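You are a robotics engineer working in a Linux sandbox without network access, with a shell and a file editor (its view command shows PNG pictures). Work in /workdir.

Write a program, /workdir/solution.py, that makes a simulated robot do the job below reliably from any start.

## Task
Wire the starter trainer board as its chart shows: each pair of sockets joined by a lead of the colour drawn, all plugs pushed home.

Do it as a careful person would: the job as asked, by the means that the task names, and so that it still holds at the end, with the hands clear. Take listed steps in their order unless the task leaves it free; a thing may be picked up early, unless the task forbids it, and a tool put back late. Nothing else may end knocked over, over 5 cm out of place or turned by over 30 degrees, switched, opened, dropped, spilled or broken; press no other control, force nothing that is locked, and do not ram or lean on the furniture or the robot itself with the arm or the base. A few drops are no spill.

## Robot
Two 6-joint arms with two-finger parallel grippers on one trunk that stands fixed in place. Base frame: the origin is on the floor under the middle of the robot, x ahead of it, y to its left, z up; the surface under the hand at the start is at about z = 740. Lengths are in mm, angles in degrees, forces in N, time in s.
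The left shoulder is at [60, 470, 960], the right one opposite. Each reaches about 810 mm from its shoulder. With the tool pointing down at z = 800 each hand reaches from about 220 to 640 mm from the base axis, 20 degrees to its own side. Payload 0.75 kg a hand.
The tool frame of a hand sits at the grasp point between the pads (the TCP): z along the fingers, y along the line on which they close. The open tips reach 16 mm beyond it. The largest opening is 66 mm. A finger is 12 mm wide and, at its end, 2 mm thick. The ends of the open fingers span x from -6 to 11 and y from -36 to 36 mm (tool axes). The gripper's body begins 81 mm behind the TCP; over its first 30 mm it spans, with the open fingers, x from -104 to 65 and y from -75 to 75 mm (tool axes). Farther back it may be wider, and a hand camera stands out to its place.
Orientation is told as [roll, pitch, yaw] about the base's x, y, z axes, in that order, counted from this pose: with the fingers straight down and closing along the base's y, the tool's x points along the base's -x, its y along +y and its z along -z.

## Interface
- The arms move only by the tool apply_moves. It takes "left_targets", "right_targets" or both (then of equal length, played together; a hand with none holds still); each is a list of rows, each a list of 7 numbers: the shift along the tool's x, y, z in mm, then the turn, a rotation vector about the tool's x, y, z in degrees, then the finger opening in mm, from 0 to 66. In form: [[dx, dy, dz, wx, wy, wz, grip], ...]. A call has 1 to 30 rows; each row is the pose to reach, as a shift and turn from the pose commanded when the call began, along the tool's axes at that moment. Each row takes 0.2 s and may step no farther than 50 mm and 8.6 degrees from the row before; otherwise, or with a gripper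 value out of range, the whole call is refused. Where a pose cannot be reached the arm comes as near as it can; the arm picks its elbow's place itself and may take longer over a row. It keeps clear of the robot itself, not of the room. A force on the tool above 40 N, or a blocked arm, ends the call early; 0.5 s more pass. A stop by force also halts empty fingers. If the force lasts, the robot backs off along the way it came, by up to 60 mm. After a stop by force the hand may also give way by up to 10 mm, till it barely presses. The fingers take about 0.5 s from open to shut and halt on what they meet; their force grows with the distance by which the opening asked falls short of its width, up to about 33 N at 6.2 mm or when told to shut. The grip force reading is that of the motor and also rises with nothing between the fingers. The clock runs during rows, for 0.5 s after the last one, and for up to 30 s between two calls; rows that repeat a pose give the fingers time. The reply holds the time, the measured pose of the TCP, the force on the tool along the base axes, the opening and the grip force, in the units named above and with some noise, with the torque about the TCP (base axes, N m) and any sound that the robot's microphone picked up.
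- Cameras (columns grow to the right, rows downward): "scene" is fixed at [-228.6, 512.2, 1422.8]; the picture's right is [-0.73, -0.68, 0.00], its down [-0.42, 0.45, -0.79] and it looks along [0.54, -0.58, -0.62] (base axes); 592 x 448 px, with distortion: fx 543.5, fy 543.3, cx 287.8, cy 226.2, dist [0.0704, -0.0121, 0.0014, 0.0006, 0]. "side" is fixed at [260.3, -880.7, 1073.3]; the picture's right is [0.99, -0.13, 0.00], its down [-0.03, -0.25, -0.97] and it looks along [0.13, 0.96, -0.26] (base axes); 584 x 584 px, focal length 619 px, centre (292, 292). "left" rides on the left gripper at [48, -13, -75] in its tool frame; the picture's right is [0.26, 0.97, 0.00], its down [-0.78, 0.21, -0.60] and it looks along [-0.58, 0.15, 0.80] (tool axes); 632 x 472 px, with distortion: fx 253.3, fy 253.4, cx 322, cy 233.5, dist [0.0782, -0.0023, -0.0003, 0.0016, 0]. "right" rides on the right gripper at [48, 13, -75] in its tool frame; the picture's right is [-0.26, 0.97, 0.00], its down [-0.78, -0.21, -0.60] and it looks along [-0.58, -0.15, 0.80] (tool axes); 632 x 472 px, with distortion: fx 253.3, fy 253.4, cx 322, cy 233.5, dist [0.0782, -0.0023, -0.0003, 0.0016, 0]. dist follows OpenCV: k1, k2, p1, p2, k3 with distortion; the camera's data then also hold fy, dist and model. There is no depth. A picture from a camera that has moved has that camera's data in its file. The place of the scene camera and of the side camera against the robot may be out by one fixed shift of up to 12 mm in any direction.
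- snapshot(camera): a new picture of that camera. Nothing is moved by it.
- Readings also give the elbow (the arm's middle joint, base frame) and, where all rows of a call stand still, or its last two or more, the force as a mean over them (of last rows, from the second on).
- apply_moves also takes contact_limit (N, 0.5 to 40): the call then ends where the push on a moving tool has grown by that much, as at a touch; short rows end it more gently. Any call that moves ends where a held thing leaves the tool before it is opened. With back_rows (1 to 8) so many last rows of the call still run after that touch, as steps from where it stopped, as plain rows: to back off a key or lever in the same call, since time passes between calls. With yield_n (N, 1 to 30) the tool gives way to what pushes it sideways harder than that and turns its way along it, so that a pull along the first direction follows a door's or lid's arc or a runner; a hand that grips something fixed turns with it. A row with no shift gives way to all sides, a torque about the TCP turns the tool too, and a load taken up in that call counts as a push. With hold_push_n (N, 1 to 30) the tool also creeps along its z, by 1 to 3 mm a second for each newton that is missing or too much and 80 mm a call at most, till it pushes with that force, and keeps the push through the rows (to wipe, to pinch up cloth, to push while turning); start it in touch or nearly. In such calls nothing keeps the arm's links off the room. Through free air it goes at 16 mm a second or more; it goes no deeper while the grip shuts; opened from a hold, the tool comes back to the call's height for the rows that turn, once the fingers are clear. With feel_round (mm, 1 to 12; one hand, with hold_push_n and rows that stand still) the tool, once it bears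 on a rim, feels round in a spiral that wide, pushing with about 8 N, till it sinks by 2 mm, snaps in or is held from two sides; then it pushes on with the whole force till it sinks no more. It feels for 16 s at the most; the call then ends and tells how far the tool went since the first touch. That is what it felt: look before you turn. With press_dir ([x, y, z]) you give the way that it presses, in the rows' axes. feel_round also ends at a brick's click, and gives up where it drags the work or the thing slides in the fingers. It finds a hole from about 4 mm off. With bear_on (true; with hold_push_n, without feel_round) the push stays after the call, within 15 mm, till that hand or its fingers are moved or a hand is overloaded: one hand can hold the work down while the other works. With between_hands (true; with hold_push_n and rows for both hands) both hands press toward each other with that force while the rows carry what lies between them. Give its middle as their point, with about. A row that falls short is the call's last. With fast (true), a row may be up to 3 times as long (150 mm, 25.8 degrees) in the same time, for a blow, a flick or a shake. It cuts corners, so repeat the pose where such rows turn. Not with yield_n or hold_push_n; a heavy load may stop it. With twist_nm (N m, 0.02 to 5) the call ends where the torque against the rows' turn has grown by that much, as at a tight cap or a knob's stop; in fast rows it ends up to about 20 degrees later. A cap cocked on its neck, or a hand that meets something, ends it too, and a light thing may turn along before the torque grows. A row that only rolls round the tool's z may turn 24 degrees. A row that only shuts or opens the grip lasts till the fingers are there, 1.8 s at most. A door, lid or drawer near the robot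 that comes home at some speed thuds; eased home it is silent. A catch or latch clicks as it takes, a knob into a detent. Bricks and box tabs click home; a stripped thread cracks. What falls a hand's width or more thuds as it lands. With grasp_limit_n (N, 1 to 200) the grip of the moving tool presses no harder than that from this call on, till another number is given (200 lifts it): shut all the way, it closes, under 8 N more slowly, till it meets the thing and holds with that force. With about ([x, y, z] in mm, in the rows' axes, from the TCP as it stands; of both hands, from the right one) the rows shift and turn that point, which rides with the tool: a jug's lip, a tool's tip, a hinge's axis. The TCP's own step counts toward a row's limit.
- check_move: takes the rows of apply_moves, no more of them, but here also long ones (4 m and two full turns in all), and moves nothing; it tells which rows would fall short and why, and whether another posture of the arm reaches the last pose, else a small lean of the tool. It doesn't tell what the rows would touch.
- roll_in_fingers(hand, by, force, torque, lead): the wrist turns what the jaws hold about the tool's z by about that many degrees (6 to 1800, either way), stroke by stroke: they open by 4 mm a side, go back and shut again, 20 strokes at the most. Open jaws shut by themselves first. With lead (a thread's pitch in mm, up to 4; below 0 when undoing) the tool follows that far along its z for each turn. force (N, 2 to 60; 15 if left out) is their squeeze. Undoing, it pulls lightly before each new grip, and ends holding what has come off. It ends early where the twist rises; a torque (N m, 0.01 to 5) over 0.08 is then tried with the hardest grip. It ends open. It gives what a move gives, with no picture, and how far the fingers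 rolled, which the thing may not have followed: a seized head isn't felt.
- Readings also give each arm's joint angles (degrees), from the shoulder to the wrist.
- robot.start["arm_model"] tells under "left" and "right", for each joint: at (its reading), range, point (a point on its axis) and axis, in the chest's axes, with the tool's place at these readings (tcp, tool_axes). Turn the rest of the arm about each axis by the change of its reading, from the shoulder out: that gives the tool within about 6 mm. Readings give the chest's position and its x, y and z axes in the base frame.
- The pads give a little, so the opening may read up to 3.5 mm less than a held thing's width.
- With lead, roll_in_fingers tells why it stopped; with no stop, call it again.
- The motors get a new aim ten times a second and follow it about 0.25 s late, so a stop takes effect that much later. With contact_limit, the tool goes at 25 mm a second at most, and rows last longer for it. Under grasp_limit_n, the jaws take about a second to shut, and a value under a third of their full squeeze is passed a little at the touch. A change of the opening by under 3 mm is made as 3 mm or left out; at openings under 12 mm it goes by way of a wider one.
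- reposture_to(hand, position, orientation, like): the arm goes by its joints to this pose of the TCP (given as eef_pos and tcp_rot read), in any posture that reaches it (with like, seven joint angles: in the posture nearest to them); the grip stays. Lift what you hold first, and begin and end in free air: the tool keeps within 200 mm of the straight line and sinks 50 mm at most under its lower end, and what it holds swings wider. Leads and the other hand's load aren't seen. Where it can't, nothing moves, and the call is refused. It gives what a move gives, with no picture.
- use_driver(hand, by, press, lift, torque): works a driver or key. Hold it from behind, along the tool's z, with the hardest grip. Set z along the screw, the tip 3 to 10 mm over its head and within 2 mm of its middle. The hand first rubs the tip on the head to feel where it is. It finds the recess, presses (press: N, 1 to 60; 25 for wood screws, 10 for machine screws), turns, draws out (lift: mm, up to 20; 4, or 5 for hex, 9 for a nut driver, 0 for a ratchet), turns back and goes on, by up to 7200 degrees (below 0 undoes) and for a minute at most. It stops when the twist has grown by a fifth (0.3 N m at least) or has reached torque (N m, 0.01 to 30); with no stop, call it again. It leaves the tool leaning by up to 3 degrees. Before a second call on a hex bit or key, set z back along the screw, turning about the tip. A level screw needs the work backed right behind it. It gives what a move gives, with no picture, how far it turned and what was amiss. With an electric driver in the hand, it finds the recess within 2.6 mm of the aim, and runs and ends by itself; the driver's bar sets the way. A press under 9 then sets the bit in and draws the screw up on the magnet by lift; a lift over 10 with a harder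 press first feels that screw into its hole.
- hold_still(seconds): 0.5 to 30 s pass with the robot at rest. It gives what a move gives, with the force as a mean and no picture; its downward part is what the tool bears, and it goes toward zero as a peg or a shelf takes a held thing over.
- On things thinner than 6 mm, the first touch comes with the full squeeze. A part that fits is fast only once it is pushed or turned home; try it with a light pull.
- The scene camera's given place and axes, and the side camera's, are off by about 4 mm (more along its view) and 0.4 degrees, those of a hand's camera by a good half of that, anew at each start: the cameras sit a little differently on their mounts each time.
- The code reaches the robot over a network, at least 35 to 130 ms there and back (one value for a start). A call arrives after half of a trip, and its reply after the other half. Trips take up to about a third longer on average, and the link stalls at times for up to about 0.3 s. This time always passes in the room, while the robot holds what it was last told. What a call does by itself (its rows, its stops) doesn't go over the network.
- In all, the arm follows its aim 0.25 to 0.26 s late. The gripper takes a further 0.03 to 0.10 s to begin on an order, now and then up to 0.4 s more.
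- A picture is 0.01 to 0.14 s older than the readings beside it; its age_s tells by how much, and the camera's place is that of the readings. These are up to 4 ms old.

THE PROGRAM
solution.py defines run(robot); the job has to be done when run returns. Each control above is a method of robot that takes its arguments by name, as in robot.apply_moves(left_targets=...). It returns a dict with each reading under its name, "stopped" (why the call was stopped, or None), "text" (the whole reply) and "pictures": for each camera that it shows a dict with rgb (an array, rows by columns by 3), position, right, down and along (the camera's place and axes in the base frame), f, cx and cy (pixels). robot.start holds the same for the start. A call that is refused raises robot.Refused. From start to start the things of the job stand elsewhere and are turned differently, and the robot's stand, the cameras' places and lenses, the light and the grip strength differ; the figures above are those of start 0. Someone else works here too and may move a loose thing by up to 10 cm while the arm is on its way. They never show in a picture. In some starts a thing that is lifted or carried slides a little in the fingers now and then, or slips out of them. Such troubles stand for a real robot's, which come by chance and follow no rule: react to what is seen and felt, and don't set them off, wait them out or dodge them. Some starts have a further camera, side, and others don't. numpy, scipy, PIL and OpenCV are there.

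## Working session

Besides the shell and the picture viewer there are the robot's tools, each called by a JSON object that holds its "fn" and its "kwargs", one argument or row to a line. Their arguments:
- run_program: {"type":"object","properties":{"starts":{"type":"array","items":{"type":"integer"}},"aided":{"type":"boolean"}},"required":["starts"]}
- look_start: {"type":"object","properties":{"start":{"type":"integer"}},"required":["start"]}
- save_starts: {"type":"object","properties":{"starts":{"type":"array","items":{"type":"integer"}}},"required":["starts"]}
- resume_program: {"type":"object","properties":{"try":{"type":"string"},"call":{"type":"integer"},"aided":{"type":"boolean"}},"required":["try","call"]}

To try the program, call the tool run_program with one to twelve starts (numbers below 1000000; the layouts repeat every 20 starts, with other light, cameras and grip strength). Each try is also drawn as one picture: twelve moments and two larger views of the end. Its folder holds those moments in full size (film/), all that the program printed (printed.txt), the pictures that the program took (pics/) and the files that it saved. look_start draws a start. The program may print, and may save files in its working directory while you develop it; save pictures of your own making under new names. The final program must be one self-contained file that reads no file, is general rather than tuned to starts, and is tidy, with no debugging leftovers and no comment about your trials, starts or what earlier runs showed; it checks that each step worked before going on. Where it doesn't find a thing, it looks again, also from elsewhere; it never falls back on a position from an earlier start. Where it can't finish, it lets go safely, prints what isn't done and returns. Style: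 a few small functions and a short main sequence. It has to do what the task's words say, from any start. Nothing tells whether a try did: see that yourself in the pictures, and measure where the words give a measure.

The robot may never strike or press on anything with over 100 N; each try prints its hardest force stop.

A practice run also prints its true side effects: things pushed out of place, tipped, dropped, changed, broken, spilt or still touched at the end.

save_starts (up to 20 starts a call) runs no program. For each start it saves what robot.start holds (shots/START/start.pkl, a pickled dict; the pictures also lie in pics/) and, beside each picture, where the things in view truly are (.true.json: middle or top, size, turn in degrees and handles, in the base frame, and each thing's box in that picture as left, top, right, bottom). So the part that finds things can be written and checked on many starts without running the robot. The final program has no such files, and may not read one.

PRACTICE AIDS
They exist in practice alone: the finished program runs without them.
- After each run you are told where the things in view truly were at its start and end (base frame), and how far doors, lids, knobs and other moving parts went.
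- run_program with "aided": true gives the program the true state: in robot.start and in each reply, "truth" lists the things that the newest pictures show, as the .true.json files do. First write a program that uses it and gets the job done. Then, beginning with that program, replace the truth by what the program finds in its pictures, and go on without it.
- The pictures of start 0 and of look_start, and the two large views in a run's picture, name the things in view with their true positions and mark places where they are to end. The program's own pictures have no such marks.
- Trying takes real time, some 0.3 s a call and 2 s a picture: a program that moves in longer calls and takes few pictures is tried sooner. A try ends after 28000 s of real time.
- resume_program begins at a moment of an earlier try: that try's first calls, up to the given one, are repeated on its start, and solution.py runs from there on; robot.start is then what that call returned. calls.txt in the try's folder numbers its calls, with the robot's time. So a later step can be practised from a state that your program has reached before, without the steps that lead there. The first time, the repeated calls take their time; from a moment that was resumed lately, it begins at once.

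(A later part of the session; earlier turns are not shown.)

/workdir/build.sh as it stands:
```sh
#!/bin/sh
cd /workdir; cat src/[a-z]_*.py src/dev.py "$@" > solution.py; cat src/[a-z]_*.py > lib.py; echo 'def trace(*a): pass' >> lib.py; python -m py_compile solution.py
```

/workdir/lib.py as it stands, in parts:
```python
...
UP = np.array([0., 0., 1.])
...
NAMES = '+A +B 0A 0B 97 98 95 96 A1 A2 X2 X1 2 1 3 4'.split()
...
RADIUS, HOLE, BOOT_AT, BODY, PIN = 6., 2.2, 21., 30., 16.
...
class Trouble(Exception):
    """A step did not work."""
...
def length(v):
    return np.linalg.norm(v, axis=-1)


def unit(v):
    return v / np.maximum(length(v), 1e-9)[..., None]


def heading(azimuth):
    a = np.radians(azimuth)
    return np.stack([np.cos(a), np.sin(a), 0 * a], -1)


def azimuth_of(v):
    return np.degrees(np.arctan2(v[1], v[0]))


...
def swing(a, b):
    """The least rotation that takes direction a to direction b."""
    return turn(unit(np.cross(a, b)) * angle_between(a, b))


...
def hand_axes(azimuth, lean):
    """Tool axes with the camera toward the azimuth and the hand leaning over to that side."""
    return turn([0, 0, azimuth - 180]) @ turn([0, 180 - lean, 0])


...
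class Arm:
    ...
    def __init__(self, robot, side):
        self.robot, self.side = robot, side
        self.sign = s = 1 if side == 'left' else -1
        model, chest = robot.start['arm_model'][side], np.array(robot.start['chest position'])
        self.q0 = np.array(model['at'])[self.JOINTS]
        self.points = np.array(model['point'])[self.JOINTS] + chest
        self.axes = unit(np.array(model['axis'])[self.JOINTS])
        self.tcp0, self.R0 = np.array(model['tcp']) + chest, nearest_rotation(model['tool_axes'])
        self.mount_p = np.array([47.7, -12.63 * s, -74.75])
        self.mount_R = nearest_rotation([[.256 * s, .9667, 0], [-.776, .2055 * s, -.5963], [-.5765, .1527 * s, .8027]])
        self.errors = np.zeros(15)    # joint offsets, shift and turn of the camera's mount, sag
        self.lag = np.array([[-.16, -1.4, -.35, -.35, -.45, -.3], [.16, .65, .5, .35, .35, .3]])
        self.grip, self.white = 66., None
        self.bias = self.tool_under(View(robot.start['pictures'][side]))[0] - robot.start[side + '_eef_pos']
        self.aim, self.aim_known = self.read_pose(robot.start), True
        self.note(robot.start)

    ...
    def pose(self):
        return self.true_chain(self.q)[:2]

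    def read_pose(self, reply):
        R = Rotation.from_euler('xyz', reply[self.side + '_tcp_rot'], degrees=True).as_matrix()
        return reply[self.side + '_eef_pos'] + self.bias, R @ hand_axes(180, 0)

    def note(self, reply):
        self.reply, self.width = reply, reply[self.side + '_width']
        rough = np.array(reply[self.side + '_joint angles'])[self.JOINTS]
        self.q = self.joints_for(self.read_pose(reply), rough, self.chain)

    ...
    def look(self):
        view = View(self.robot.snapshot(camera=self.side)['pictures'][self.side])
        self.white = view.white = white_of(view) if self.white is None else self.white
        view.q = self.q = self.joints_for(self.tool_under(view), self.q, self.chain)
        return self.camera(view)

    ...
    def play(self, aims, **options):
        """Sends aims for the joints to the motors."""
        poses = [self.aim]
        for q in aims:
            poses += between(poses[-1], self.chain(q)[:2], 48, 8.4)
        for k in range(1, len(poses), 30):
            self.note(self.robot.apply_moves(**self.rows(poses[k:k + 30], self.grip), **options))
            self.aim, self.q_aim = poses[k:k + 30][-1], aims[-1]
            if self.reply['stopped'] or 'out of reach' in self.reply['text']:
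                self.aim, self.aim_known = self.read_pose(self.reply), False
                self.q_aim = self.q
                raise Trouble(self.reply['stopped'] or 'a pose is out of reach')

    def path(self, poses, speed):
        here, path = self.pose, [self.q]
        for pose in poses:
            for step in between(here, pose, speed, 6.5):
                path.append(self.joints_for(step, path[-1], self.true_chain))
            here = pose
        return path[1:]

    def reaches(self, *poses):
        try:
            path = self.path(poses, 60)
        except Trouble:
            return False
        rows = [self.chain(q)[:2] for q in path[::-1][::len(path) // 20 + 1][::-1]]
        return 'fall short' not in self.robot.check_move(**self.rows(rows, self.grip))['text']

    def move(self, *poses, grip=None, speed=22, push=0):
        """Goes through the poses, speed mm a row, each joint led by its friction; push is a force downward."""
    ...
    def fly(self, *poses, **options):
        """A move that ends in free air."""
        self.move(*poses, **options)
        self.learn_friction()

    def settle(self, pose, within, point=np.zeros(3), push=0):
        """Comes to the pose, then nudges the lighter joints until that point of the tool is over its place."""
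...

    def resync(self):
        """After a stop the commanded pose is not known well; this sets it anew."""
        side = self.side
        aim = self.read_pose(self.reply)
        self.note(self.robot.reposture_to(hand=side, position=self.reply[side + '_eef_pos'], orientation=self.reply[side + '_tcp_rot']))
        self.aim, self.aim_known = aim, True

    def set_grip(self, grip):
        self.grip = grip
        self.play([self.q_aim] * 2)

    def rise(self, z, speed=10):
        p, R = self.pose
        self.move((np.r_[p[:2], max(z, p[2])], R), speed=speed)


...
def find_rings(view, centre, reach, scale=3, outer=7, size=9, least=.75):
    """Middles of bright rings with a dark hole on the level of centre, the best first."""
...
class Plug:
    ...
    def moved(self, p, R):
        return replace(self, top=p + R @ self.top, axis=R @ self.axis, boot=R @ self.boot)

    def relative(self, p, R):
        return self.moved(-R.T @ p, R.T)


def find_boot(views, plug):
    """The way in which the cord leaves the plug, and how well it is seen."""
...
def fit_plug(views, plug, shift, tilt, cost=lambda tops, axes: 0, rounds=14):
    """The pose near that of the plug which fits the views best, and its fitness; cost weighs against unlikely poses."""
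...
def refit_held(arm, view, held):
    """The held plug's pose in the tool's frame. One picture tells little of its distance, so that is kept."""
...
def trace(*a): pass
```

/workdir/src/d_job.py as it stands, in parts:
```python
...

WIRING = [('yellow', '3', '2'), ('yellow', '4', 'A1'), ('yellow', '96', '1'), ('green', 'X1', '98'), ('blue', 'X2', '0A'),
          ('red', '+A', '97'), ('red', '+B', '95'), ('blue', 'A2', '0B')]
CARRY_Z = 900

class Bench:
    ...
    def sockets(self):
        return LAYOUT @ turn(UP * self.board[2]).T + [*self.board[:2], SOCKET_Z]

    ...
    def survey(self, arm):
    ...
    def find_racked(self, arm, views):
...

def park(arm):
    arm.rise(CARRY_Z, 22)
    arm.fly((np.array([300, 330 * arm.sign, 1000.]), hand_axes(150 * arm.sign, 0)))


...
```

View /workdir/runs/008_start1/film.png

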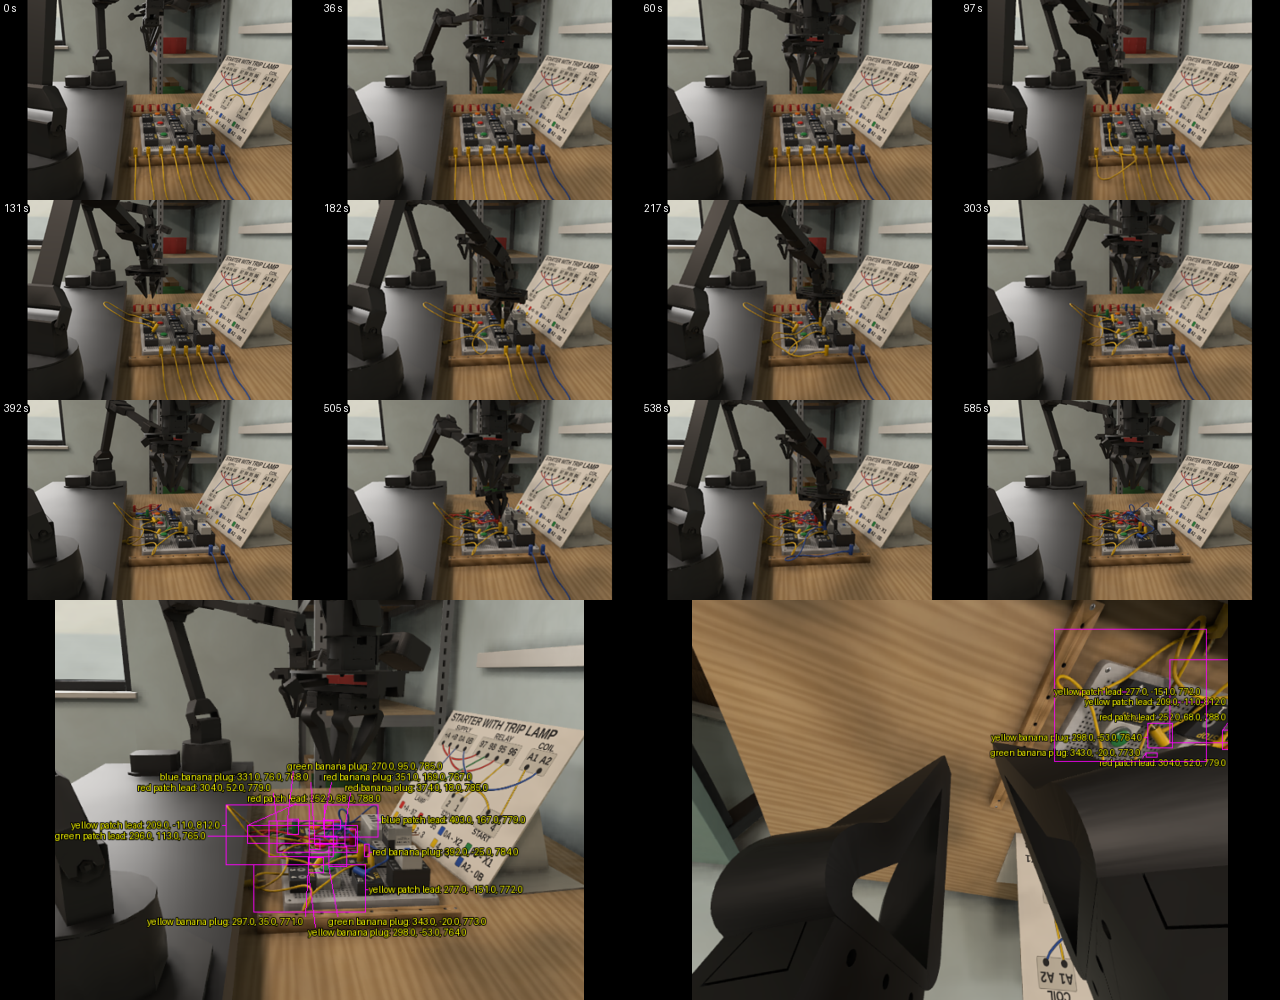

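```bash
cd /workdir; grep -v "^\[.*\] \(cal\|sight\|push\)" runs/008_start1/printed.txt | cut -c1-170 | head -120
```

```text
[4 5s] match 16 12
[6 8s] match 14 12
[18 27s] racked [('yellow', array([ 218.09, -219.42,  792.  ])), ('yellow', array([ 254.05, -219.26,  792.  ])), ('yellow', array([ 289.82, -219.06,  792.  ])), ('yellow'
[22 36s] match 13 13
[24 38s] match 12 12
[36 60s] racked [('red', array([223.18, 219.42, 792.  ])), ('red', array([258.82, 219.41, 792.  ])), ('red', array([294.98, 219.3 , 792.  ])), ('red', array([330.94, 219.
[38 66s] ==== 3 right yellow
[40 69s] above [ 256.54 -219.7   792.  ] -90.00000000000001 0.6477204223077389
[43 74s] pre 60 [[ 0.03 -0.4   0.  ]] -90.00000000000001
[44 75s] settled [-0.23 -0.41  0.22]
[46 76s] closed 10.6 [-0.43 -0.69 -0.03] []
[50 84s] hover 10.6 [[-0.03  0.41  0.  ]]
[55 90s] near [1.29 0.59 0.61]
[60 93s] NO SNAP [ 0.68 -0.72 -1.19]
[63 95s] seated [[ 0.07  2.74 30.  ]]
[64 97s] ==== 2 right yellow
[66 99s] above [ 223.68 -223.08  792.  ] -93.00000000000003 0.6489344362464102
[69 103s] pre 60 [[0.09 0.55 0.  ]] -93.00000000000003
[74 109s] settled [0.32 1.3  0.72]
[76 110s] closed 10.6 [0.18 1.21 1.  ] []
[80 118s] hover 10.4 [[-0.27  0.12  0.  ]]
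[85 123s] near [ 1.99 -0.33 -0.85]
[90 126s] NO SNAP [ 2.55 -0.51 -0.73]
[93 129s] seated []
[95 131s] ==== 4 right yellow
[97 134s] above [ 329.18 -221.9   792.  ] -90.00000000000001 0.6523562690304945
[100 139s] pre 60 [[-0.28  0.96  0.  ]] -90.00000000000001
[105 144s] settled [-1.79  0.99 -0.17]
[107 146s] closed 10.6 [-1.15  1.34  0.22] []
[111 153s] hover 10.6 [[-0.09  0.66  0.  ]]
[116 158s] near [ 0.65 -1.53  0.13]
[121 162s] NO SNAP [-0.13  0.5  -1.78]
[124 164s] seated []
[125 166s] ==== A1 right yellow
[127 167s] above [ 295.32 -216.96  792.  ] -162.00000000000003 0.5644373937972137
[130 170s] pre 60 [[0.27 0.85 0.  ]] -165.00000000000003
[134 175s] settled [-0.25  0.7  -0.22]
[136 176s] closed 10.6 [-0.92  0.43 -0.14] [[-0.93  0.37  0.  ]]
[140 182s] hover 10.6 [[-0.34 -0.21  0.  ]]
[145 187s] near [-0.8   0.08 -0.02]
[150 191s] NO SNAP [ 0.14 -0.15 -0.69]
[153 193s] seated []
[155 195s] ==== 96 right yellow
[157 197s] above [ 400.73 -221.19  792.  ] -90.00000000000001 0.6508227548873948
[160 201s] pre 60 [[-0.09 -0.67  0.  ]] -90.00000000000001
[162 204s] settled [-0.33  0.23 -0.8 ]
[164 205s] closed 10.6 [-0.2   0.25 -0.61] []
[168 213s] hover 10.6 [[-0.66 -0.22  0.  ]]
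[173 218s] near [ 1.08 -0.54 -0.36]
[181 225s] SNAP [ -0.22  -0.48 -16.25]
[184 227s] seated [[-0.51 -0.41 30.  ]]
[185 229s] ==== 1 right yellow
[187 231s] above [ 367.96 -217.68  792.  ] -171.00000000000003 0.5629904064663318
[190 234s] pre 60 [[0.07 0.2  0.  ]] -174.00000000000003
[191 235s] settled [-0.1  -0.14  0.31]
[193 236s] closed 10.6 [-1.01 -0.47  0.14] [[-0.55  0.32  0.  ]]
[197 243s] hover 10.6 [[-0.73 -0.27  0.  ]]
[202 249s] near [ 3.14 -0.38  0.79]
[207 252s] NO SNAP [3.98 1.11 0.03]
[210 254s] seated []
[214 261s] ==== X1 left green
[216 264s] above [475.45 218.23 792.  ] 90.0 0.5997096818175217
[219 269s] pre 60 [[0.8  0.04 0.  ]] 87.0
[224 274s] settled [-0.87  0.02 -1.7 ]
[226 275s] closed 10.6 [-0.64 -0.51 -1.62] []
[230 283s] hover 10.6 [[-0.12  0.33  0.  ]]
[234 288s] near [ 0.48 -0.    0.48]
[243 295s] SNAP [ -0.49   0.29 -16.53]
[246 298s] seated [[-0.64  0.75 30.  ]]
[247 300s] ==== 98 left green
[249 302s] above [443.81 214.58 792.  ] 159.0 0.6478939444667077
[252 306s] pre 60 [[ 0.86 -0.55  0.  ]] 162.0
[253 307s] settled [-0.01 -0.92  0.44]
[255 308s] closed 10.6 [-2.48 -1.27 -0.2 ] []
[259 316s] hover 10.4 [[-0.83  1.04  0.  ]]
[264 321s] near [ 0.91 -0.01  0.27]
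[269 324s] NO SNAP [ 1.05 -0.25 -1.09]
[272 327s] seated []
[274 329s] ==== X2 left blue
[276 332s] above [403.07 218.31 792.  ] 90.0 0.6177899647261034
[279 337s] pre 60 [[0.84 0.4  0.  ]] 90.0
[280 338s] settled [0.25 0.05 1.42]
[282 340s] closed 10.6 [ 0.09 -0.11  0.68] []
[286 348s] hover 10.6 [[0.1  0.58 0.  ]]
[291 353s] near [ 0.72 -0.37  0.41]
[296 356s] NO SNAP [-0.53 -0.32 -2.17]
[299 359s] seated []
[300 360s] ==== 0A left blue
[302 362s] above [371.37 215.65 792.  ] 141.0 0.6288058476481471
[305 366s] pre 60 [[0.17 0.27 0.  ]] 144.0
[310 371s] settled [ 0.19 -1.77  0.32]
[312 373s] closed 10.6 [-2.55 -1.68  0.26] []
[316 379s] hover 10.6 [[-0.21  0.31  0.  ]]
[321 384s] near [0.53 0.17 0.22]
[326 388s] NO SNAP [ 0.72 -1.62 -1.21]
[329 390s] seated []
[331 392s] ==== +A left red
[333 394s] above [257.48 219.2  792.  ] 9.0 0.0182315437862927
[334 394s] check left hand would fall short: row 8, 9 (row 8: joint 6 at its end (1 is at the shoulder); short by 44.0 mm and 8.0 degrees; another posture of the arm reac
[335 394s] check left hand would fall short: row 9, 10 (row 9: joint 6 at its end (1 is at the shoulder); short by 3.0 mm and 15.0 degrees; another posture of the arm rea
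[338 401s] pre 45 [] -177.00000000000003
[341 405s] settled [ 0.28 -0.1   0.36]
[343 406s] closed 0.0 [-0.33 -0.08 -0.04] []
[343 406s] TROUBLE missed
[346 410s] ==== 97 left red
[348 416s] above [223.1  219.12 792.  ] 81.0 0.693966400433273
[351 421s] pre 60 [[1.34 0.77 0.  ]] 78.0
[353 424s] settled [-0.19  0.36 -0.48]
[355 425s] closed 10.6 [-0.31 -0.05 -0.33] []
[359 433s] hover 10.6 [[-0.48  0.17  0.  ]]
[364 438s] near [-0.33  1.46 -2.99]
[376 448s] SNAP [ -1.83   3.05 -21.15]
[379 452s] seated [[-1.11  1.25 30.  ]]
[381 454s] ==== +B left red
[383 456s] above [330.95 219.33 792.  ] 90.0 0.7139016556171908
[386 461s] pre 60 [[1.47 0.11 0.  ]] 87.0
[391 467s] settled [-1.8  -0.18  0.01]
[393 468s] closed 10.6 [-2.02 -0.53  0.23] []
[396 475s] !! apply_moves ['stops so far: 1, the hardest at 40 N', 'stopped in row 16 (left hand): the force on the tool passed its limit at 40 N (the readings are from a
[396 475s] TROUBLE stopped in row 16 (left hand): the force on the tool passed its limit at 40 N (the readings are from after the stop); the commanded pose is now the mea
```

```bash
cd /workdir; grep -B9 "\] SNAP" runs/008_start1/printed.txt | cut -c1-120; tail -40 runs/008_start1/printed.txt | cut -c1-250; cat runs/008_start1/calls.txt | sed -n 170,185p | cut -c1-200
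```

```text
[160 201s] pre 60 [[-0.09 -0.67  0.  ]] -90.00000000000001
[162 204s] settled [-0.33  0.23 -0.8 ]
[164 205s] closed 10.6 [-0.2   0.25 -0.61] []
[168 213s] hover 10.6 [[-0.66 -0.22  0.  ]]
[173 218s] near [ 1.08 -0.54 -0.36]
[176 221s] push 4 [ 0.37  0.17 -5.13] [1.4, 3.7, 7.3]
[177 222s] push 8 [-0.33 -0.62 -9.61] [-4.4, -5.1, 5.5]
[178 223s] push 12 [  0.09  -0.62 -13.19] [-1.4, -1.7, 15.1]
[179 224s] push 16 [  0.1   -0.52 -16.28] [-4.4, -5.0, 19.0]
[181 225s] SNAP [ -0.22  -0.48 -16.25]
--
[224 274s] settled [-0.87  0.02 -1.7 ]
[226 275s] closed 10.6 [-0.64 -0.51 -1.62] []
[230 283s] hover 10.6 [[-0.12  0.33  0.  ]]
[234 288s] near [ 0.48 -0.    0.48]
[237 290s] push 4 [ 0.52 -0.47 -4.45] [-5.1, 6.3, 4.8]
[238 291s] push 8 [ 0.46 -0.   -8.08] [2.0, -8.3, 7.0]
[239 292s] push 12 [ -0.19   1.25 -11.39] [4.5, -8.0, 15.2]
[240 293s] push 16 [ -0.15   0.81 -14.71] [0.6, -1.0, 14.6]
[241 294s] push 20 [  0.25   0.73 -16.64] [-5.0, 4.1, 19.0]
[243 295s] SNAP [ -0.49   0.29 -16.53]
--
[364 438s] near [-0.33  1.46 -2.99]
[367 440s] push 4 [-0.48  1.37 -3.52] [-3.3, 6.7, 5.2]
[368 442s] push 8 [-1.05  2.28 -7.39] [-1.6, 3.6, 7.4]
[369 442s] push 12 [ -0.78   2.35 -10.28] [3.7, -4.3, 16.1]
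[370 443s] push 16 [ -0.78   2.54 -10.88] [-0.5, 1.0, 20.0]
[371 444s] push 20 [ -0.5    2.23 -11.67] [3.7, -3.7, 24.0]
[372 445s] push 24 [ -0.39   2.22 -12.99] [-4.8, 7.3, 24.5]
[373 446s] push 28 [ -0.59   2.62 -15.81] [-2.1, 2.7, 27.7]
[374 447s] push 32 [ -0.96   3.55 -20.8 ] [4.5, -5.6, 29.2]
[376 448s] SNAP [ -1.83   3.05 -21.15]
[456 545s] !! apply_moves ['stops so far: 1, the hardest at 40 N']
[456 545s] push 4 [ 0.02  0.5  -1.8 ] [-2.5, -1.8, 5.5]
[457 546s] !! apply_moves ['stops so far: 1, the hardest at 40 N']
[458 546s] NO SNAP [-0.59  0.25 -1.67]
[459 547s] !! apply_moves ['stops so far: 1, the hardest at 40 N']
[460 549s] !! apply_moves ['stops so far: 1, the hardest at 40 N']
[461 549s] seated [[ 5.48  6.16 30.  ]]
[462 550s] !! apply_moves ['stops so far: 1, the hardest at 40 N']
[462 550s] ==== 0B right blue
[463 552s] !! apply_moves ['stops so far: 1, the hardest at 40 N']
[464 552s] above [ 439.81 -218.38  792.  ] -171.00000000000003 0.6077814084328907
[466 555s] !! apply_moves ['stops so far: 1, the hardest at 40 N']
[467 555s] pre 60 [[-0.01  0.02  0.  ]] -174.00000000000003
[468 556s] !! apply_moves ['stops so far: 1, the hardest at 40 N']
[469 558s] !! apply_moves ['stops so far: 1, the hardest at 40 N']
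[469 558s] settled [0.29 0.19 1.06]
[470 559s] !! apply_moves ['stops so far: 1, the hardest at 40 N']
[471 559s] closed 10.6 [-0.57  0.29  0.99] []
[472 560s] !! apply_moves ['stops so far: 1, the hardest at 40 N']
[473 562s] !! apply_moves ['stops so far: 1, the hardest at 40 N']
[474 566s] !! apply_moves ['stops so far: 1, the hardest at 40 N']
[475 566s] hover 10.4 [[-0.43 -0.16  0.  ]]
[476 568s] !! apply_moves ['stops so far: 1, the hardest at 40 N']
[477 568s] !! apply_moves ['stops so far: 1, the hardest at 40 N']
[478 570s] !! apply_moves ['stops so far: 1, the hardest at 40 N']
[479 570s] !! apply_moves ['stops so far: 1, the hardest at 40 N']
[480 572s] !! apply_moves ['stops so far: 1, the hardest at 40 N']
[480 572s] near [ 2.75 -1.24 -1.11]
[482 573s] !! apply_moves ['stops so far: 1, the hardest at 40 N']
[483 574s] !! apply_moves ['stops so far: 1, the hardest at 40 N']
[483 574s] push 4 [ 2.73 -1.37 -0.51] [-5.2, -8.5, 5.7]
[484 575s] !! apply_moves ['stops so far: 1, the hardest at 40 N']
[485 575s] NO SNAP [ 2.35 -2.74 -0.57]
[486 576s] !! apply_moves ['stops so far: 1, the hardest at 40 N']
[487 578s] !! apply_moves ['stops so far: 1, the hardest at 40 N']
[488 578s] seated []
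[489 579s] !! apply_moves ['stops so far: 1, the hardest at 40 N']
[491 580s] !! apply_moves ['stops so far: 1, the hardest at 40 N']
[492 585s] !! apply_moves ['stops so far: 1, the hardest at 40 N']
[492 585s] real time 1472.5083813667297
170 215.6 s apply_moves
171 216.6 s apply_moves
172 217.6 s apply_moves
173 218.5 s apply_moves
174 218.6 s snapshot
175 219.8 s apply_moves
176 220.7 s apply_moves
177 221.7 s apply_moves
178 222.7 s apply_moves
179 223.7 s apply_moves
180 224.7 s apply_moves
181 224.7 s snapshot
182 225.7 s apply_moves
183 227.3 s apply_moves
184 227.4 s snapshot
185 228.8 s apply_moves
```

```bash
cd /workdir; cp src/d_job.py old/d_job_v1.py; python - <<'E'
import re
s=open('src/b_arm.py').read()
old=s[s.index("            if self.reply['stopped'] or 'out of reach'"):s.index("    def path(self")]
new='''            if self.reply['stopped'] or 'out of reach' in self.reply['text']:
                reason = self.reply['stopped'] or 'a pose is out of reach'
                self.resync()
                raise Trouble(reason)

'''
s=s.replace(old,new)
old=s[s.index("    def resync(self"):s.index("    def set_grip")]
new='''    def resync(self):
        """After a stop the commanded pose is not known well; this sets it anew."""
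        side, self.aim, self.q_aim = self.side, self.read_pose(self.reply), self.q
        try:
            self.note(self.robot.reposture_to(hand=side, position=self.reply[side + '_eef_pos'], orientation=self.reply[side + '_tcp_rot']))
        except self.robot.Refused as refusal:
            trace('resync refused', refusal)

'''
s=s.replace(old,new).replace("self.aim, self.aim_known = self.read_pose(robot.start), True","self.aim = self.read_pose(robot.start)")
open('src/b_arm.py','w').write(s)
s=open('src/d_job.py').read()
s=s[:s.index("def park(arm)")]
s=s.replace(s[s.index("WIRING = "):s.index("CARRY_Z")],'''PLAN = [(-1, 0, 0, '1', -120, '96', -135), (-1, 1, 0, '4', -105, 'A1', -160), (-1, 3, 1, '0B', -25, 'A2', -20), (-1, 2, 1, '2', -60, '3', -60),
        (1, 0, 0, '97', 185, '+A', 130), (1, 1, 0, '95', 220, '+B', 195), (1, 2, 0, 'X2', 70, '0A', 120), (1, 3, 0, 'X1', 30, '98', 60)]
''').replace("CARRY_Z = 900","CARRY_Z = 885")
open('src/d_job.py','w').write(s)
E
cat > src/e_steps.py <<'E'

# ---------------------------------------------------------------- the steps

def park(arm):
    arm.rise(CARRY_Z, 22)
    arm.fly((np.array([300, 330 * arm.sign, 1000.]), hand_axes(150 * arm.sign, 0)))


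def overhead(p):
    return np.r_[p[:2], CARRY_Z]


def unwound(azimuth, arm):
    """The azimuth counted on from the arm's own side, as its wrist has to go."""
    return (azimuth - 120 * arm.sign + 180) % 360 - 180 + 120 * arm.sign


def route(start, end):
    """Poses over the bench between two (place, azimuth, lean), with the wrist going the way that it can."""
    steps = np.linspace(0, 1, int(abs(end[1] - start[1]) / 60) + 2)[1:]
    return [(start[0] + (end[0] - start[0]) * t, hand_axes(start[1] + (end[1] - start[1]) * t, start[2] + (end[2] - start[2]) * t)) for t in steps]


def stance(arm):
    p, R = arm.pose
    return p, unwound(azimuth_of(np.cross(UP, R[:, 1])), arm), np.degrees(np.arcsin(R[2, 0])) * -1


def go(arm, p, azimuth, lean, *then, **options):
    arm.fly(*route(stance(arm), (p, azimuth, lean)), *then, **options)


def locate(views, plug, foot):
    """The pose of a plug that stands in a hole with its foot there."""
    def cost(tops, axes):
        miss = tops - axes * BODY - foot
        return ((length(miss[:, :2]) / 2) ** 2 + (miss[:, 2] / .7) ** 2 + (length(axes[:, :2]) / .15) ** 2) / 120
    plug, score = fit_plug(views, plug, 3, 9, cost)
    plug.boot, seen = find_boot(views, plug)
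    trace('locate', plug.top, plug.axis, 'foot', plug.top - plug.axis * BODY - foot, 'boot %.0f score %.2f seen %.2f' % (azimuth_of(plug.boot), score, seen))
    return plug, score


def take(arm, plug, socket, boot_to):
    s, foot = arm.sign, plug.top - UP * BODY
    go(arm, overhead(plug.top) - heading(110 * s) * 25, 110 * s, -10, grip=24)
    views = [arm.look()]
    plug, score = locate(views, plug, foot)
    if score < .2:
        raise Trouble('no plug')
    boot = unwound(azimuth_of(plug.boot), arm)
    for offset in sorted((-120, -90, -60, -45, 45, 60, 90, 120), key=lambda o: max(abs(a + o * s - 110 * s) for a in (boot, boot_to)) + abs(abs(o) - 75) / 2):
        here, there = (overhead(plug.top), boot + offset * s, 15), (overhead(socket), boot_to + offset * s, 15)
        R = swing(UP, plug.axis) @ hand_axes(*here[1:])
        if arm.reaches(*route(stance(arm), here), (plug.top, R), *route(here, here), *route(here, there), (socket + UP * 28, hand_axes(*there[1:]))):
            break
    else:
        raise Trouble('no grasp')
    go(arm, *here, (plug.top + plug.axis * 30, R))
    views.append(arm.look())
    plug, score = locate(views[1:], plug, foot)
    R = swing(UP, plug.axis) @ hand_axes(*here[1:])
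    trace('settled', offset, arm.settle((plug.top, R), 1))
    arm.set_grip(0)
    trace('closed', arm.width, arm.pose[0] - plug.top)
    if arm.width < 8:
        raise Trouble('missed')
    held = plug.relative(*arm.pose)
    held = replace(held, top=held.top * [1, 0, 1], axis=unit(held.axis * [1, 0, 1]))
    arm.move((arm.pose[0] + plug.axis * 24, arm.pose[1]), (overhead(plug.top), R), speed=10)
    return held, there


def check_held(arm, held):
    view = arm.look()
    fitted, score = refit_held(arm, view, held)
    trace('held', arm.width, fitted.top, 'tip', fitted.tip, fitted.tip - held.tip, 'score %.2f' % score)
    if arm.width < 8:
        raise Trouble('the plug slipped out')
    return fitted, view


def enter(arm, held, R, socket):
    """Sets the pin into the mouth of the socket."""
    for attempt in range(8):
        held, view = check_held(arm, held)
        rings = find_rings(view, socket, 4, least=.6)
        hole = rings[0] if len(rings) else socket
        R = swing(R @ held.axis, UP) @ R
        at = hole - R @ held.tip + heading(137 * attempt) * (1.5 if attempt > 1 else 0)
        k = arm.settle((at + UP * 3, R), .6, held.tip)
        p, R_now = arm.pose
        arm.move((np.r_[p[:2], at[2] - 2], R_now), speed=4)
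        t1 = held.moved(*arm.pose).tip - hole
        arm.move((np.r_[p[:2], at[2] - 3], R_now), push=8)
        tip = held.moved(*arm.pose).tip - hole
        trace('hop', attempt, 'ring', rings[:1] - socket, k, 'touch', t1, 'pushed', tip)
        if tip[2] < -3.5:
            return at, R
        arm.fly((at + UP * 12, R), speed=6)
    raise Trouble('the pin does not go in')


def push_home(arm, at, R):
    for push in (12, 16, 20, 24, 28, 32):
        z = arm.pose[0][2] - at[2]
        arm.move((at + UP * (z - 1.5), R), speed=5, push=push)
        trace('push', push, arm.pose[0] - at, arm.reply[arm.side + '_force'])
        if 'snap' in arm.reply['text']:
            return True
    return False


def plug_in(arm, held, there, socket):
    R = hand_axes(*there[1:])
    R = swing(R @ held.axis, UP) @ R
    go(arm, *there, (socket + UP * 15 - R @ held.tip, R))
    snap = push_home(arm, *enter(arm, held, R, socket))
    trace('SNAP' if snap else 'NO SNAP')
    arm.move(arm.pose)
    arm.set_grip(20)
    arm.rise(socket[2] + 65)
    locate([arm.look()], Plug(held.colour, socket + UP * BODY, UP, heading(0)), socket)
    arm.rise(CARRY_Z, 22)


def run(robot):
    bench = Bench(robot)
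    left, right = bench.arms
    leads = {}
    park(left)
    for arm in (right, left):
        leads[arm.sign] = bench.find_racked(arm, bench.survey(arm))
        if arm is right:
            park(arm)
    last = left
    for sign, lane, first, *ends in PLAN:
        arm = left if sign > 0 else right
        if last is not arm:
            park(last)
        last = arm
        for plug, name, boot in zip(leads[sign][lane][::1 - 2 * first], ends[::2], ends[1::2]):
            trace('====', name, arm.side, plug.colour)
            socket = bench.sockets[NAMES.index(name)]
            try:
                plug_in(arm, *take(arm, plug, socket, boot), socket)
            except Trouble as trouble:
                trace('TROUBLE', trouble)
                arm.look()
                arm.move(arm.pose, grip=24)
                arm.rise(CARRY_Z)
            robot.snapshot(camera='scene')
        go(arm, np.array([330, 40 * sign, 1000.]), 180 * sign, -15)
        arm.look()
    park(last)
E
./build.sh; python - <<'E'
from lib import *
for az,l in [(30,15),(150,-10),(-100,5)]:
    R=hand_axes(az,l); print(az,l,azimuth_of(R[:,0]),azimuth_of(np.cross(UP,R[:,1])),np.degrees(np.arcsin(R[2,0])), R[:,2])
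E
```

```text
30 15 29.999999999999996 29.999999999999996 -15.000000000000014 [-0.22414387 -0.12940952 -0.96592583]
150 -10 150.0 150.0 10.000000000000007 [-0.15038373  0.08682409 -0.98480775]
-100 5 -99.99999999999999 -99.99999999999999 -5.000000000000001 [ 0.01513444  0.08583165 -0.9961947 ]
```

{"fn": "run_program", "kwargs": {
  "starts": [3,4]
}}

```text
start 3: the program ran to its end; ended at 742 s after 598 calls; force stops 0; side effects: none; picture: runs/012_start3/film.png
truly, at the start (base frame, mm): red patch lead middle [237.0, 323.0, 750.0]; red banana plug middle [219.0, 220.0, 769.0], turned -180.0 degrees; red banana plug middle [255.0, 220.0, 769.0], turned 180.0 degrees; red patch lead middle [309.0, 323.0, 750.0]; red banana plug middle [291.0, 220.0, 769.0], turned -180.0 degrees; red banana plug middle [327.0, 220.0, 769.0], turned 180.0 degrees; blue patch lead middle [381.0, 323.0, 750.0]; blue banana plug middle [363.0, 220.0, 769.0], turned -180.0 degrees; blue banana plug middle [399.0, 220.0, 769.0], turned 180.0 degrees; green patch lead middle [453.0, 323.0, 750.0]; green banana plug middle [435.0, 220.0, 769.0], turned -180.0 degrees; green banana plug middle [471.0, 220.0, 769.0], turned 180.0 degrees; yellow patch lead middle [237.0, -323.0, 750.0]; yellow banana plug middle [219.0, -220.0, 769.0], turned 0.0 degrees; yellow banana plug middle [255.0, -220.0, 769.0], turned 0.0 degrees; yellow patch lead middle [309.0, -323.0, 750.0]
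truly, at the end (base frame, mm): red patch lead middle [281.0, 103.0, 773.0]; red banana plug middle [374.0, 18.0, 785.0], turned -87.0 degrees; red banana plug middle [374.0, 148.0, 785.0], turned -131.0 degrees; red patch lead middle [286.0, 37.0, 782.0]; red banana plug middle [374.0, -38.0, 785.0], turned -53.0 degrees; red banana plug middle [374.0, 120.0, 785.0], turned -74.0 degrees; blue patch lead middle [357.0, 190.0, 780.0]; blue banana plug middle [270.0, 125.0, 787.0], turned 159.0 degrees; blue banana plug middle [374.0, 92.0, 785.0], turned -150.0 degrees; green patch lead middle [370.0, 128.0, 780.0]; green banana plug middle [270.0, 95.0, 787.0], turned 121.0 degrees; green banana plug middle [374.0, -10.0, 785.0], turned 148.0 degrees; yellow patch lead middle [268.0, -125.0, 766.0]; yellow banana plug middle [270.0, -15.0, 785.0], turned -29.0 degrees; yellow banana plug middle [374.0, -66.0, 785.0], turned -45.0 degrees; yellow patch lead middle [300.0, -207.0, 769.0]
8 -1.42] pushed [ 0.02  0.81 -1.52]
[512 643s] held 10.4 [-0.91  0.53 -0.32] tip [11.31  0.36 44.03] [ 0.52 -0.01 -0.46] score 0.46
[517 648s] hop 1 ring [] (2, array([-0.19, -0.45, -1.17])) touch [-0.36 -0.32 -0.96] pushed [ 0.2   0.65 -5.52]
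[518 649s] push 12 [  0.3    1.61 -10.27] [-4.0, 2.5, 8.3]
[519 650s] push 16 [  0.79   0.96 -13.16] [0.4, 2.6, 17.9]
[520 651s] push 20 [  0.33   0.98 -14.76] [5.4, -7.0, 24.0]
[521 652s] push 24 [  0.32   1.07 -14.86] [-2.1, 3.9, 24.1]
[522 653s] push 28 [  0.21   1.07 -15.26] [1.1, -1.0, 28.2]
[523 654s] push 32 [  0.23   0.99 -15.85] [4.2, -4.5, 29.8]
[523 654s] NO SNAP
[527 658s] locate [265.91  94.22 808.17] [-0.05  0.08  1.  ] foot [ 1.74 -4.44  0.3 ] boot 39 score 0.58 seen 0.59
[529 660s] ==== 98 left green
[531 663s] locate [466.56 224.69 791.98] [-0.04  0.03  1.  ] foot [0.83 1.38 0.02] boot 168 score 0.85 seen 0.56
[534 666s] locate [467.77 224.51 791.38] [0.   0.12 0.99] foot [ 0.71 -1.54 -0.42] boot 165 score 0.65 seen 0.58
[536 668s] settled -45 (1, array([ 0.06, -0.45, -0.3 ]))
[537 670s] closed 10.5 [ 0.29 -0.5  -0.3 ]
[540 678s] held 10.5 [ 0.62  0.5  -0.45] tip [ 9.93  0.1  44.6 ] [-2.55  0.1   0.69] score 0.32
[545 683s] hop 0 ring [] (2, array([ 0.12, -0.5 , -5.17])) touch [ 1.56  0.04 -1.13] pushed [ 1.86 -0.14 -2.63]
[547 685s] held 10.4 [-0.36  0.82 -1.09] tip [11.65  1.08 43.32] [ 1.72  0.98 -1.28] score 0.33
[552 690s] hop 1 ring [[-1.6  -0.65  0.  ]] (2, array([-0.44,  0.28, -1.38])) touch [ 0.06 -0.7  -2.09] pushed [ 0.4   0.02 -3.05]
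[554 691s] held 10.4 [-0.42  0.65 -1.09] tip [11.41  0.2  43.36] [-0.24 -0.88  0.04] score 0.35
[564 702s] hop 2 ring [[-0.5  -1.04  0.  ]] (7, array([-0.07, -0.43,  1.25])) touch [ 1.86 -2.35 -0.75] pushed [ 1.97 -2.5  -1.54]
[566 703s] held 10.4 [-0.43  0.63 -1.1 ] tip [11.34 -0.1  43.36] [-0.07 -0.3   0.  ] score 0.34
[576 714s] hop 3 ring [[-1.05 -0.93  0.  ]] (7, array([ 0.2 , -0.21,  5.99])) touch [ 3.42  0.26 -1.09] pushed [ 3.56  0.16 -1.59]
[578 716s] held 10.4 [-0.41  0.86 -1.11] tip [11.62  0.42 43.29] [ 0.28  0.53 -0.07] score 0.35
[586 724s] hop 4 ring [[-0.57 -0.69  0.  ]] (5, array([-0.12,  0.04, -1.83])) touch [-1.37  0.24 -3.08] pushed [-0.54 -0.02 -8.48]
[587 725s] push 12 [  0.67   0.2  -12.23] [15.3, -20.3, 5.0]
[588 726s] push 16 [  0.93  -0.01 -18.12] [-3.0, 1.2, 17.6]
[588 726s] SNAP
[592 730s] locate [368.71  -8.98 808.17] [ 0.01 -0.01  1.  ] foot [-1.31  0.    0.17] boot 57 score 0.57 seen 0.62
[598 742s] real time 1104.1979615688324

start 4: the program ran to its end; ended at 694 s after 560 calls; force stops 0; side effects: none; picture: runs/012_start4/film.png
truly, at the start (base frame, mm): red patch lead middle [237.0, 323.0, 750.0]; red banana plug middle [219.0, 220.0, 769.0], turned -180.0 degrees; red banana plug middle [255.0, 220.0, 769.0], turned 180.0 degrees; red patch lead middle [309.0, 323.0, 750.0]; red banana plug middle [291.0, 220.0, 769.0], turned -180.0 degrees; red banana plug middle [327.0, 220.0, 769.0], turned 180.0 degrees; blue patch lead middle [381.0, 323.0, 750.0]; blue banana plug middle [363.0, 220.0, 769.0], turned -180.0 degrees; blue banana plug middle [399.0, 220.0, 769.0], turned 180.0 degrees; green patch lead middle [453.0, 323.0, 750.0]; green banana plug middle [435.0, 220.0, 769.0], turned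 -180.0 degrees; green banana plug middle [471.0, 220.0, 769.0], turned 180.0 degrees; yellow patch lead middle [237.0, -323.0, 750.0]; yellow banana plug middle [219.0, -220.0, 769.0], turned 0.0 degrees; yellow banana plug middle [255.0, -220.0, 769.0], turned 0.0 degrees; yellow patch lead middle [309.0, -323.0, 750.0]
truly, at the end (base frame, mm): red patch lead middle [286.0, 110.0, 766.0]; red banana plug middle [373.0, 19.0, 791.0], turned -90.0 degrees; red banana plug middle [374.0, 148.0, 785.0], turned -139.0 degrees; red patch lead middle [286.0, 36.0, 782.0]; red banana plug middle [374.0, -38.0, 786.0], turned -54.0 degrees; red banana plug middle [374.0, 120.0, 785.0], turned -65.0 degrees; blue patch lead middle [361.0, 178.0, 785.0]; blue banana plug middle [270.0, 125.0, 787.0], turned 159.0 degrees; blue banana plug middle [374.0, 92.0, 786.0], turned -149.0 degrees; green patch lead middle [373.0, 128.0, 784.0]; green banana plug middle [270.0, 96.0, 790.0], turned 121.0 degrees; green banana plug middle [374.0, -10.0, 785.0], turned 149.0 degrees; yellow patch lead middle [265.0, -124.0, 769.0]; yellow banana plug middle [270.0, -15.0, 785.0], turned -30.0 degrees; yellow banana plug middle [374.0, -66.0, 785.0], turned -45.0 degrees; yellow patch lead middle [300.0, -208.0, 770.0]
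P
[470 584s] locate [374.88  89.75 807.94] [-0.03 -0.1   0.99] foot [0.82 0.84 0.12] boot 129 score 0.59 seen 0.48
[474 590s] ==== X1 left green
[476 593s] locate [435.36 219.97 792.02] [-0.04  0.05  1.  ] foot [ 0.42 -1.79  0.07] boot 93 score 0.88 seen 0.57
[479 596s] locate [434.98 219.53 791.34] [-0.07  0.    1.  ] foot [ 0.98 -0.95 -0.58] boot 93 score 0.51 seen 0.61
[480 598s] settled 45 (0, array([-0.49, -0.75,  1.62]))
[481 599s] closed 10.6 [-0.31 -1.15  1.64]
[484 605s] held 10.3 [-0.15  0.44  0.71] tip [11.12  1.88 45.29] [-1.97  1.88 -0.54] score 0.44
[495 616s] hop 0 ring [] (7, array([-0.43,  0.43,  1.3 ])) touch [ 2.35 -3.24 -1.16] pushed [ 1.52 -0.89 -6.56]
[496 618s] push 12 [ 1.41 -0.14 -9.06] [7.5, -11.3, 7.3]
[497 618s] push 16 [ 1.53 -0.02 -9.56] [3.0, -4.9, 18.8]
[498 620s] push 20 [ 1.67 -0.16 -9.72] [-0.8, 0.6, 22.7]
[499 620s] push 24 [ 1.64 -0.04 -9.95] [5.6, -7.6, 24.9]
[500 621s] push 28 [  1.44  -0.03 -10.15] [5.7, -8.4, 27.7]
[501 622s] push 32 [  1.15   0.36 -11.44] [7.1, -9.8, 28.8]
[501 622s] NO SNAP
[505 626s] locate [271.16  91.47 808.15] [-0.08  0.04  1.  ] foot [ 2.47 -4.36  0.25] boot 36 score 0.54 seen 0.56
[507 628s] ==== 98 left green
[509 631s] locate [471.85 222.84 792.05] [-0.02  0.02  1.  ] foot [0.91 1.87 0.07] boot 168 score 0.86 seen 0.55
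[512 633s] locate [472.12 222.85 791.31] [-0.01  0.11  0.99] foot [ 0.7  -0.69 -0.51] boot 165 score 0.53 seen 0.55
[514 636s] settled -45 (1, array([-0.33, -0.02, -0.95]))
[515 637s] closed 10.3 [-0.17  0.08 -1.17]
[518 645s] held 10.3 [-0.46  0.09 -1.  ] tip [ 8.02 -0.14 44.21] [-3.38 -0.14  0.84] score 0.32
[529 657s] hop 0 ring [] (7, array([ 0.56,  0.35, -0.41])) touch [ 2.08 -1.42 -1.28] pushed [ 2.06 -1.16 -1.28]
[531 658s] held 10.3 [-1.38  0.34 -1.62] tip [ 9.38  0.15 43.11] [ 1.36  0.28 -1.1 ] score 0.35
[540 668s] hop 1 ring [] (6, array([-0.52,  0.26, -3.75])) touch [-0.22  0.12 -0.77] pushed [-0.04 -0.11 -0.78]
[542 669s] held 10.6 [-1.17  0.41 -1.47] tip [ 8.22 -0.21 43.56] [-1.16 -0.36  0.45] score 0.35
[547 674s] hop 2 ring [] (2, array([ 0.14,  0.14, -2.98])) touch [-0.59 -1.84 -2.65] pushed [-1.02 -1.68 -6.89]
[548 675s] push 12 [ -0.87  -0.21 -10.81] [12.5, -20.2, 7.4]
[549 676s] push 16 [ -0.87  -0.19 -10.92] [9.2, -15.7, 12.9]
[550 677s] push 20 [ -0.34   0.12 -17.5 ] [0.6, -3.1, 25.8]
[550 677s] SNAP
[554 681s] locate [375.73 -10.91 807.9 ] [ 0.01 -0.01  1.  ] foot [ 0.2  -0.65 -0.09] boot 57 score 0.50 seen 0.57
[560 694s] real time 1051.4004499912262
```

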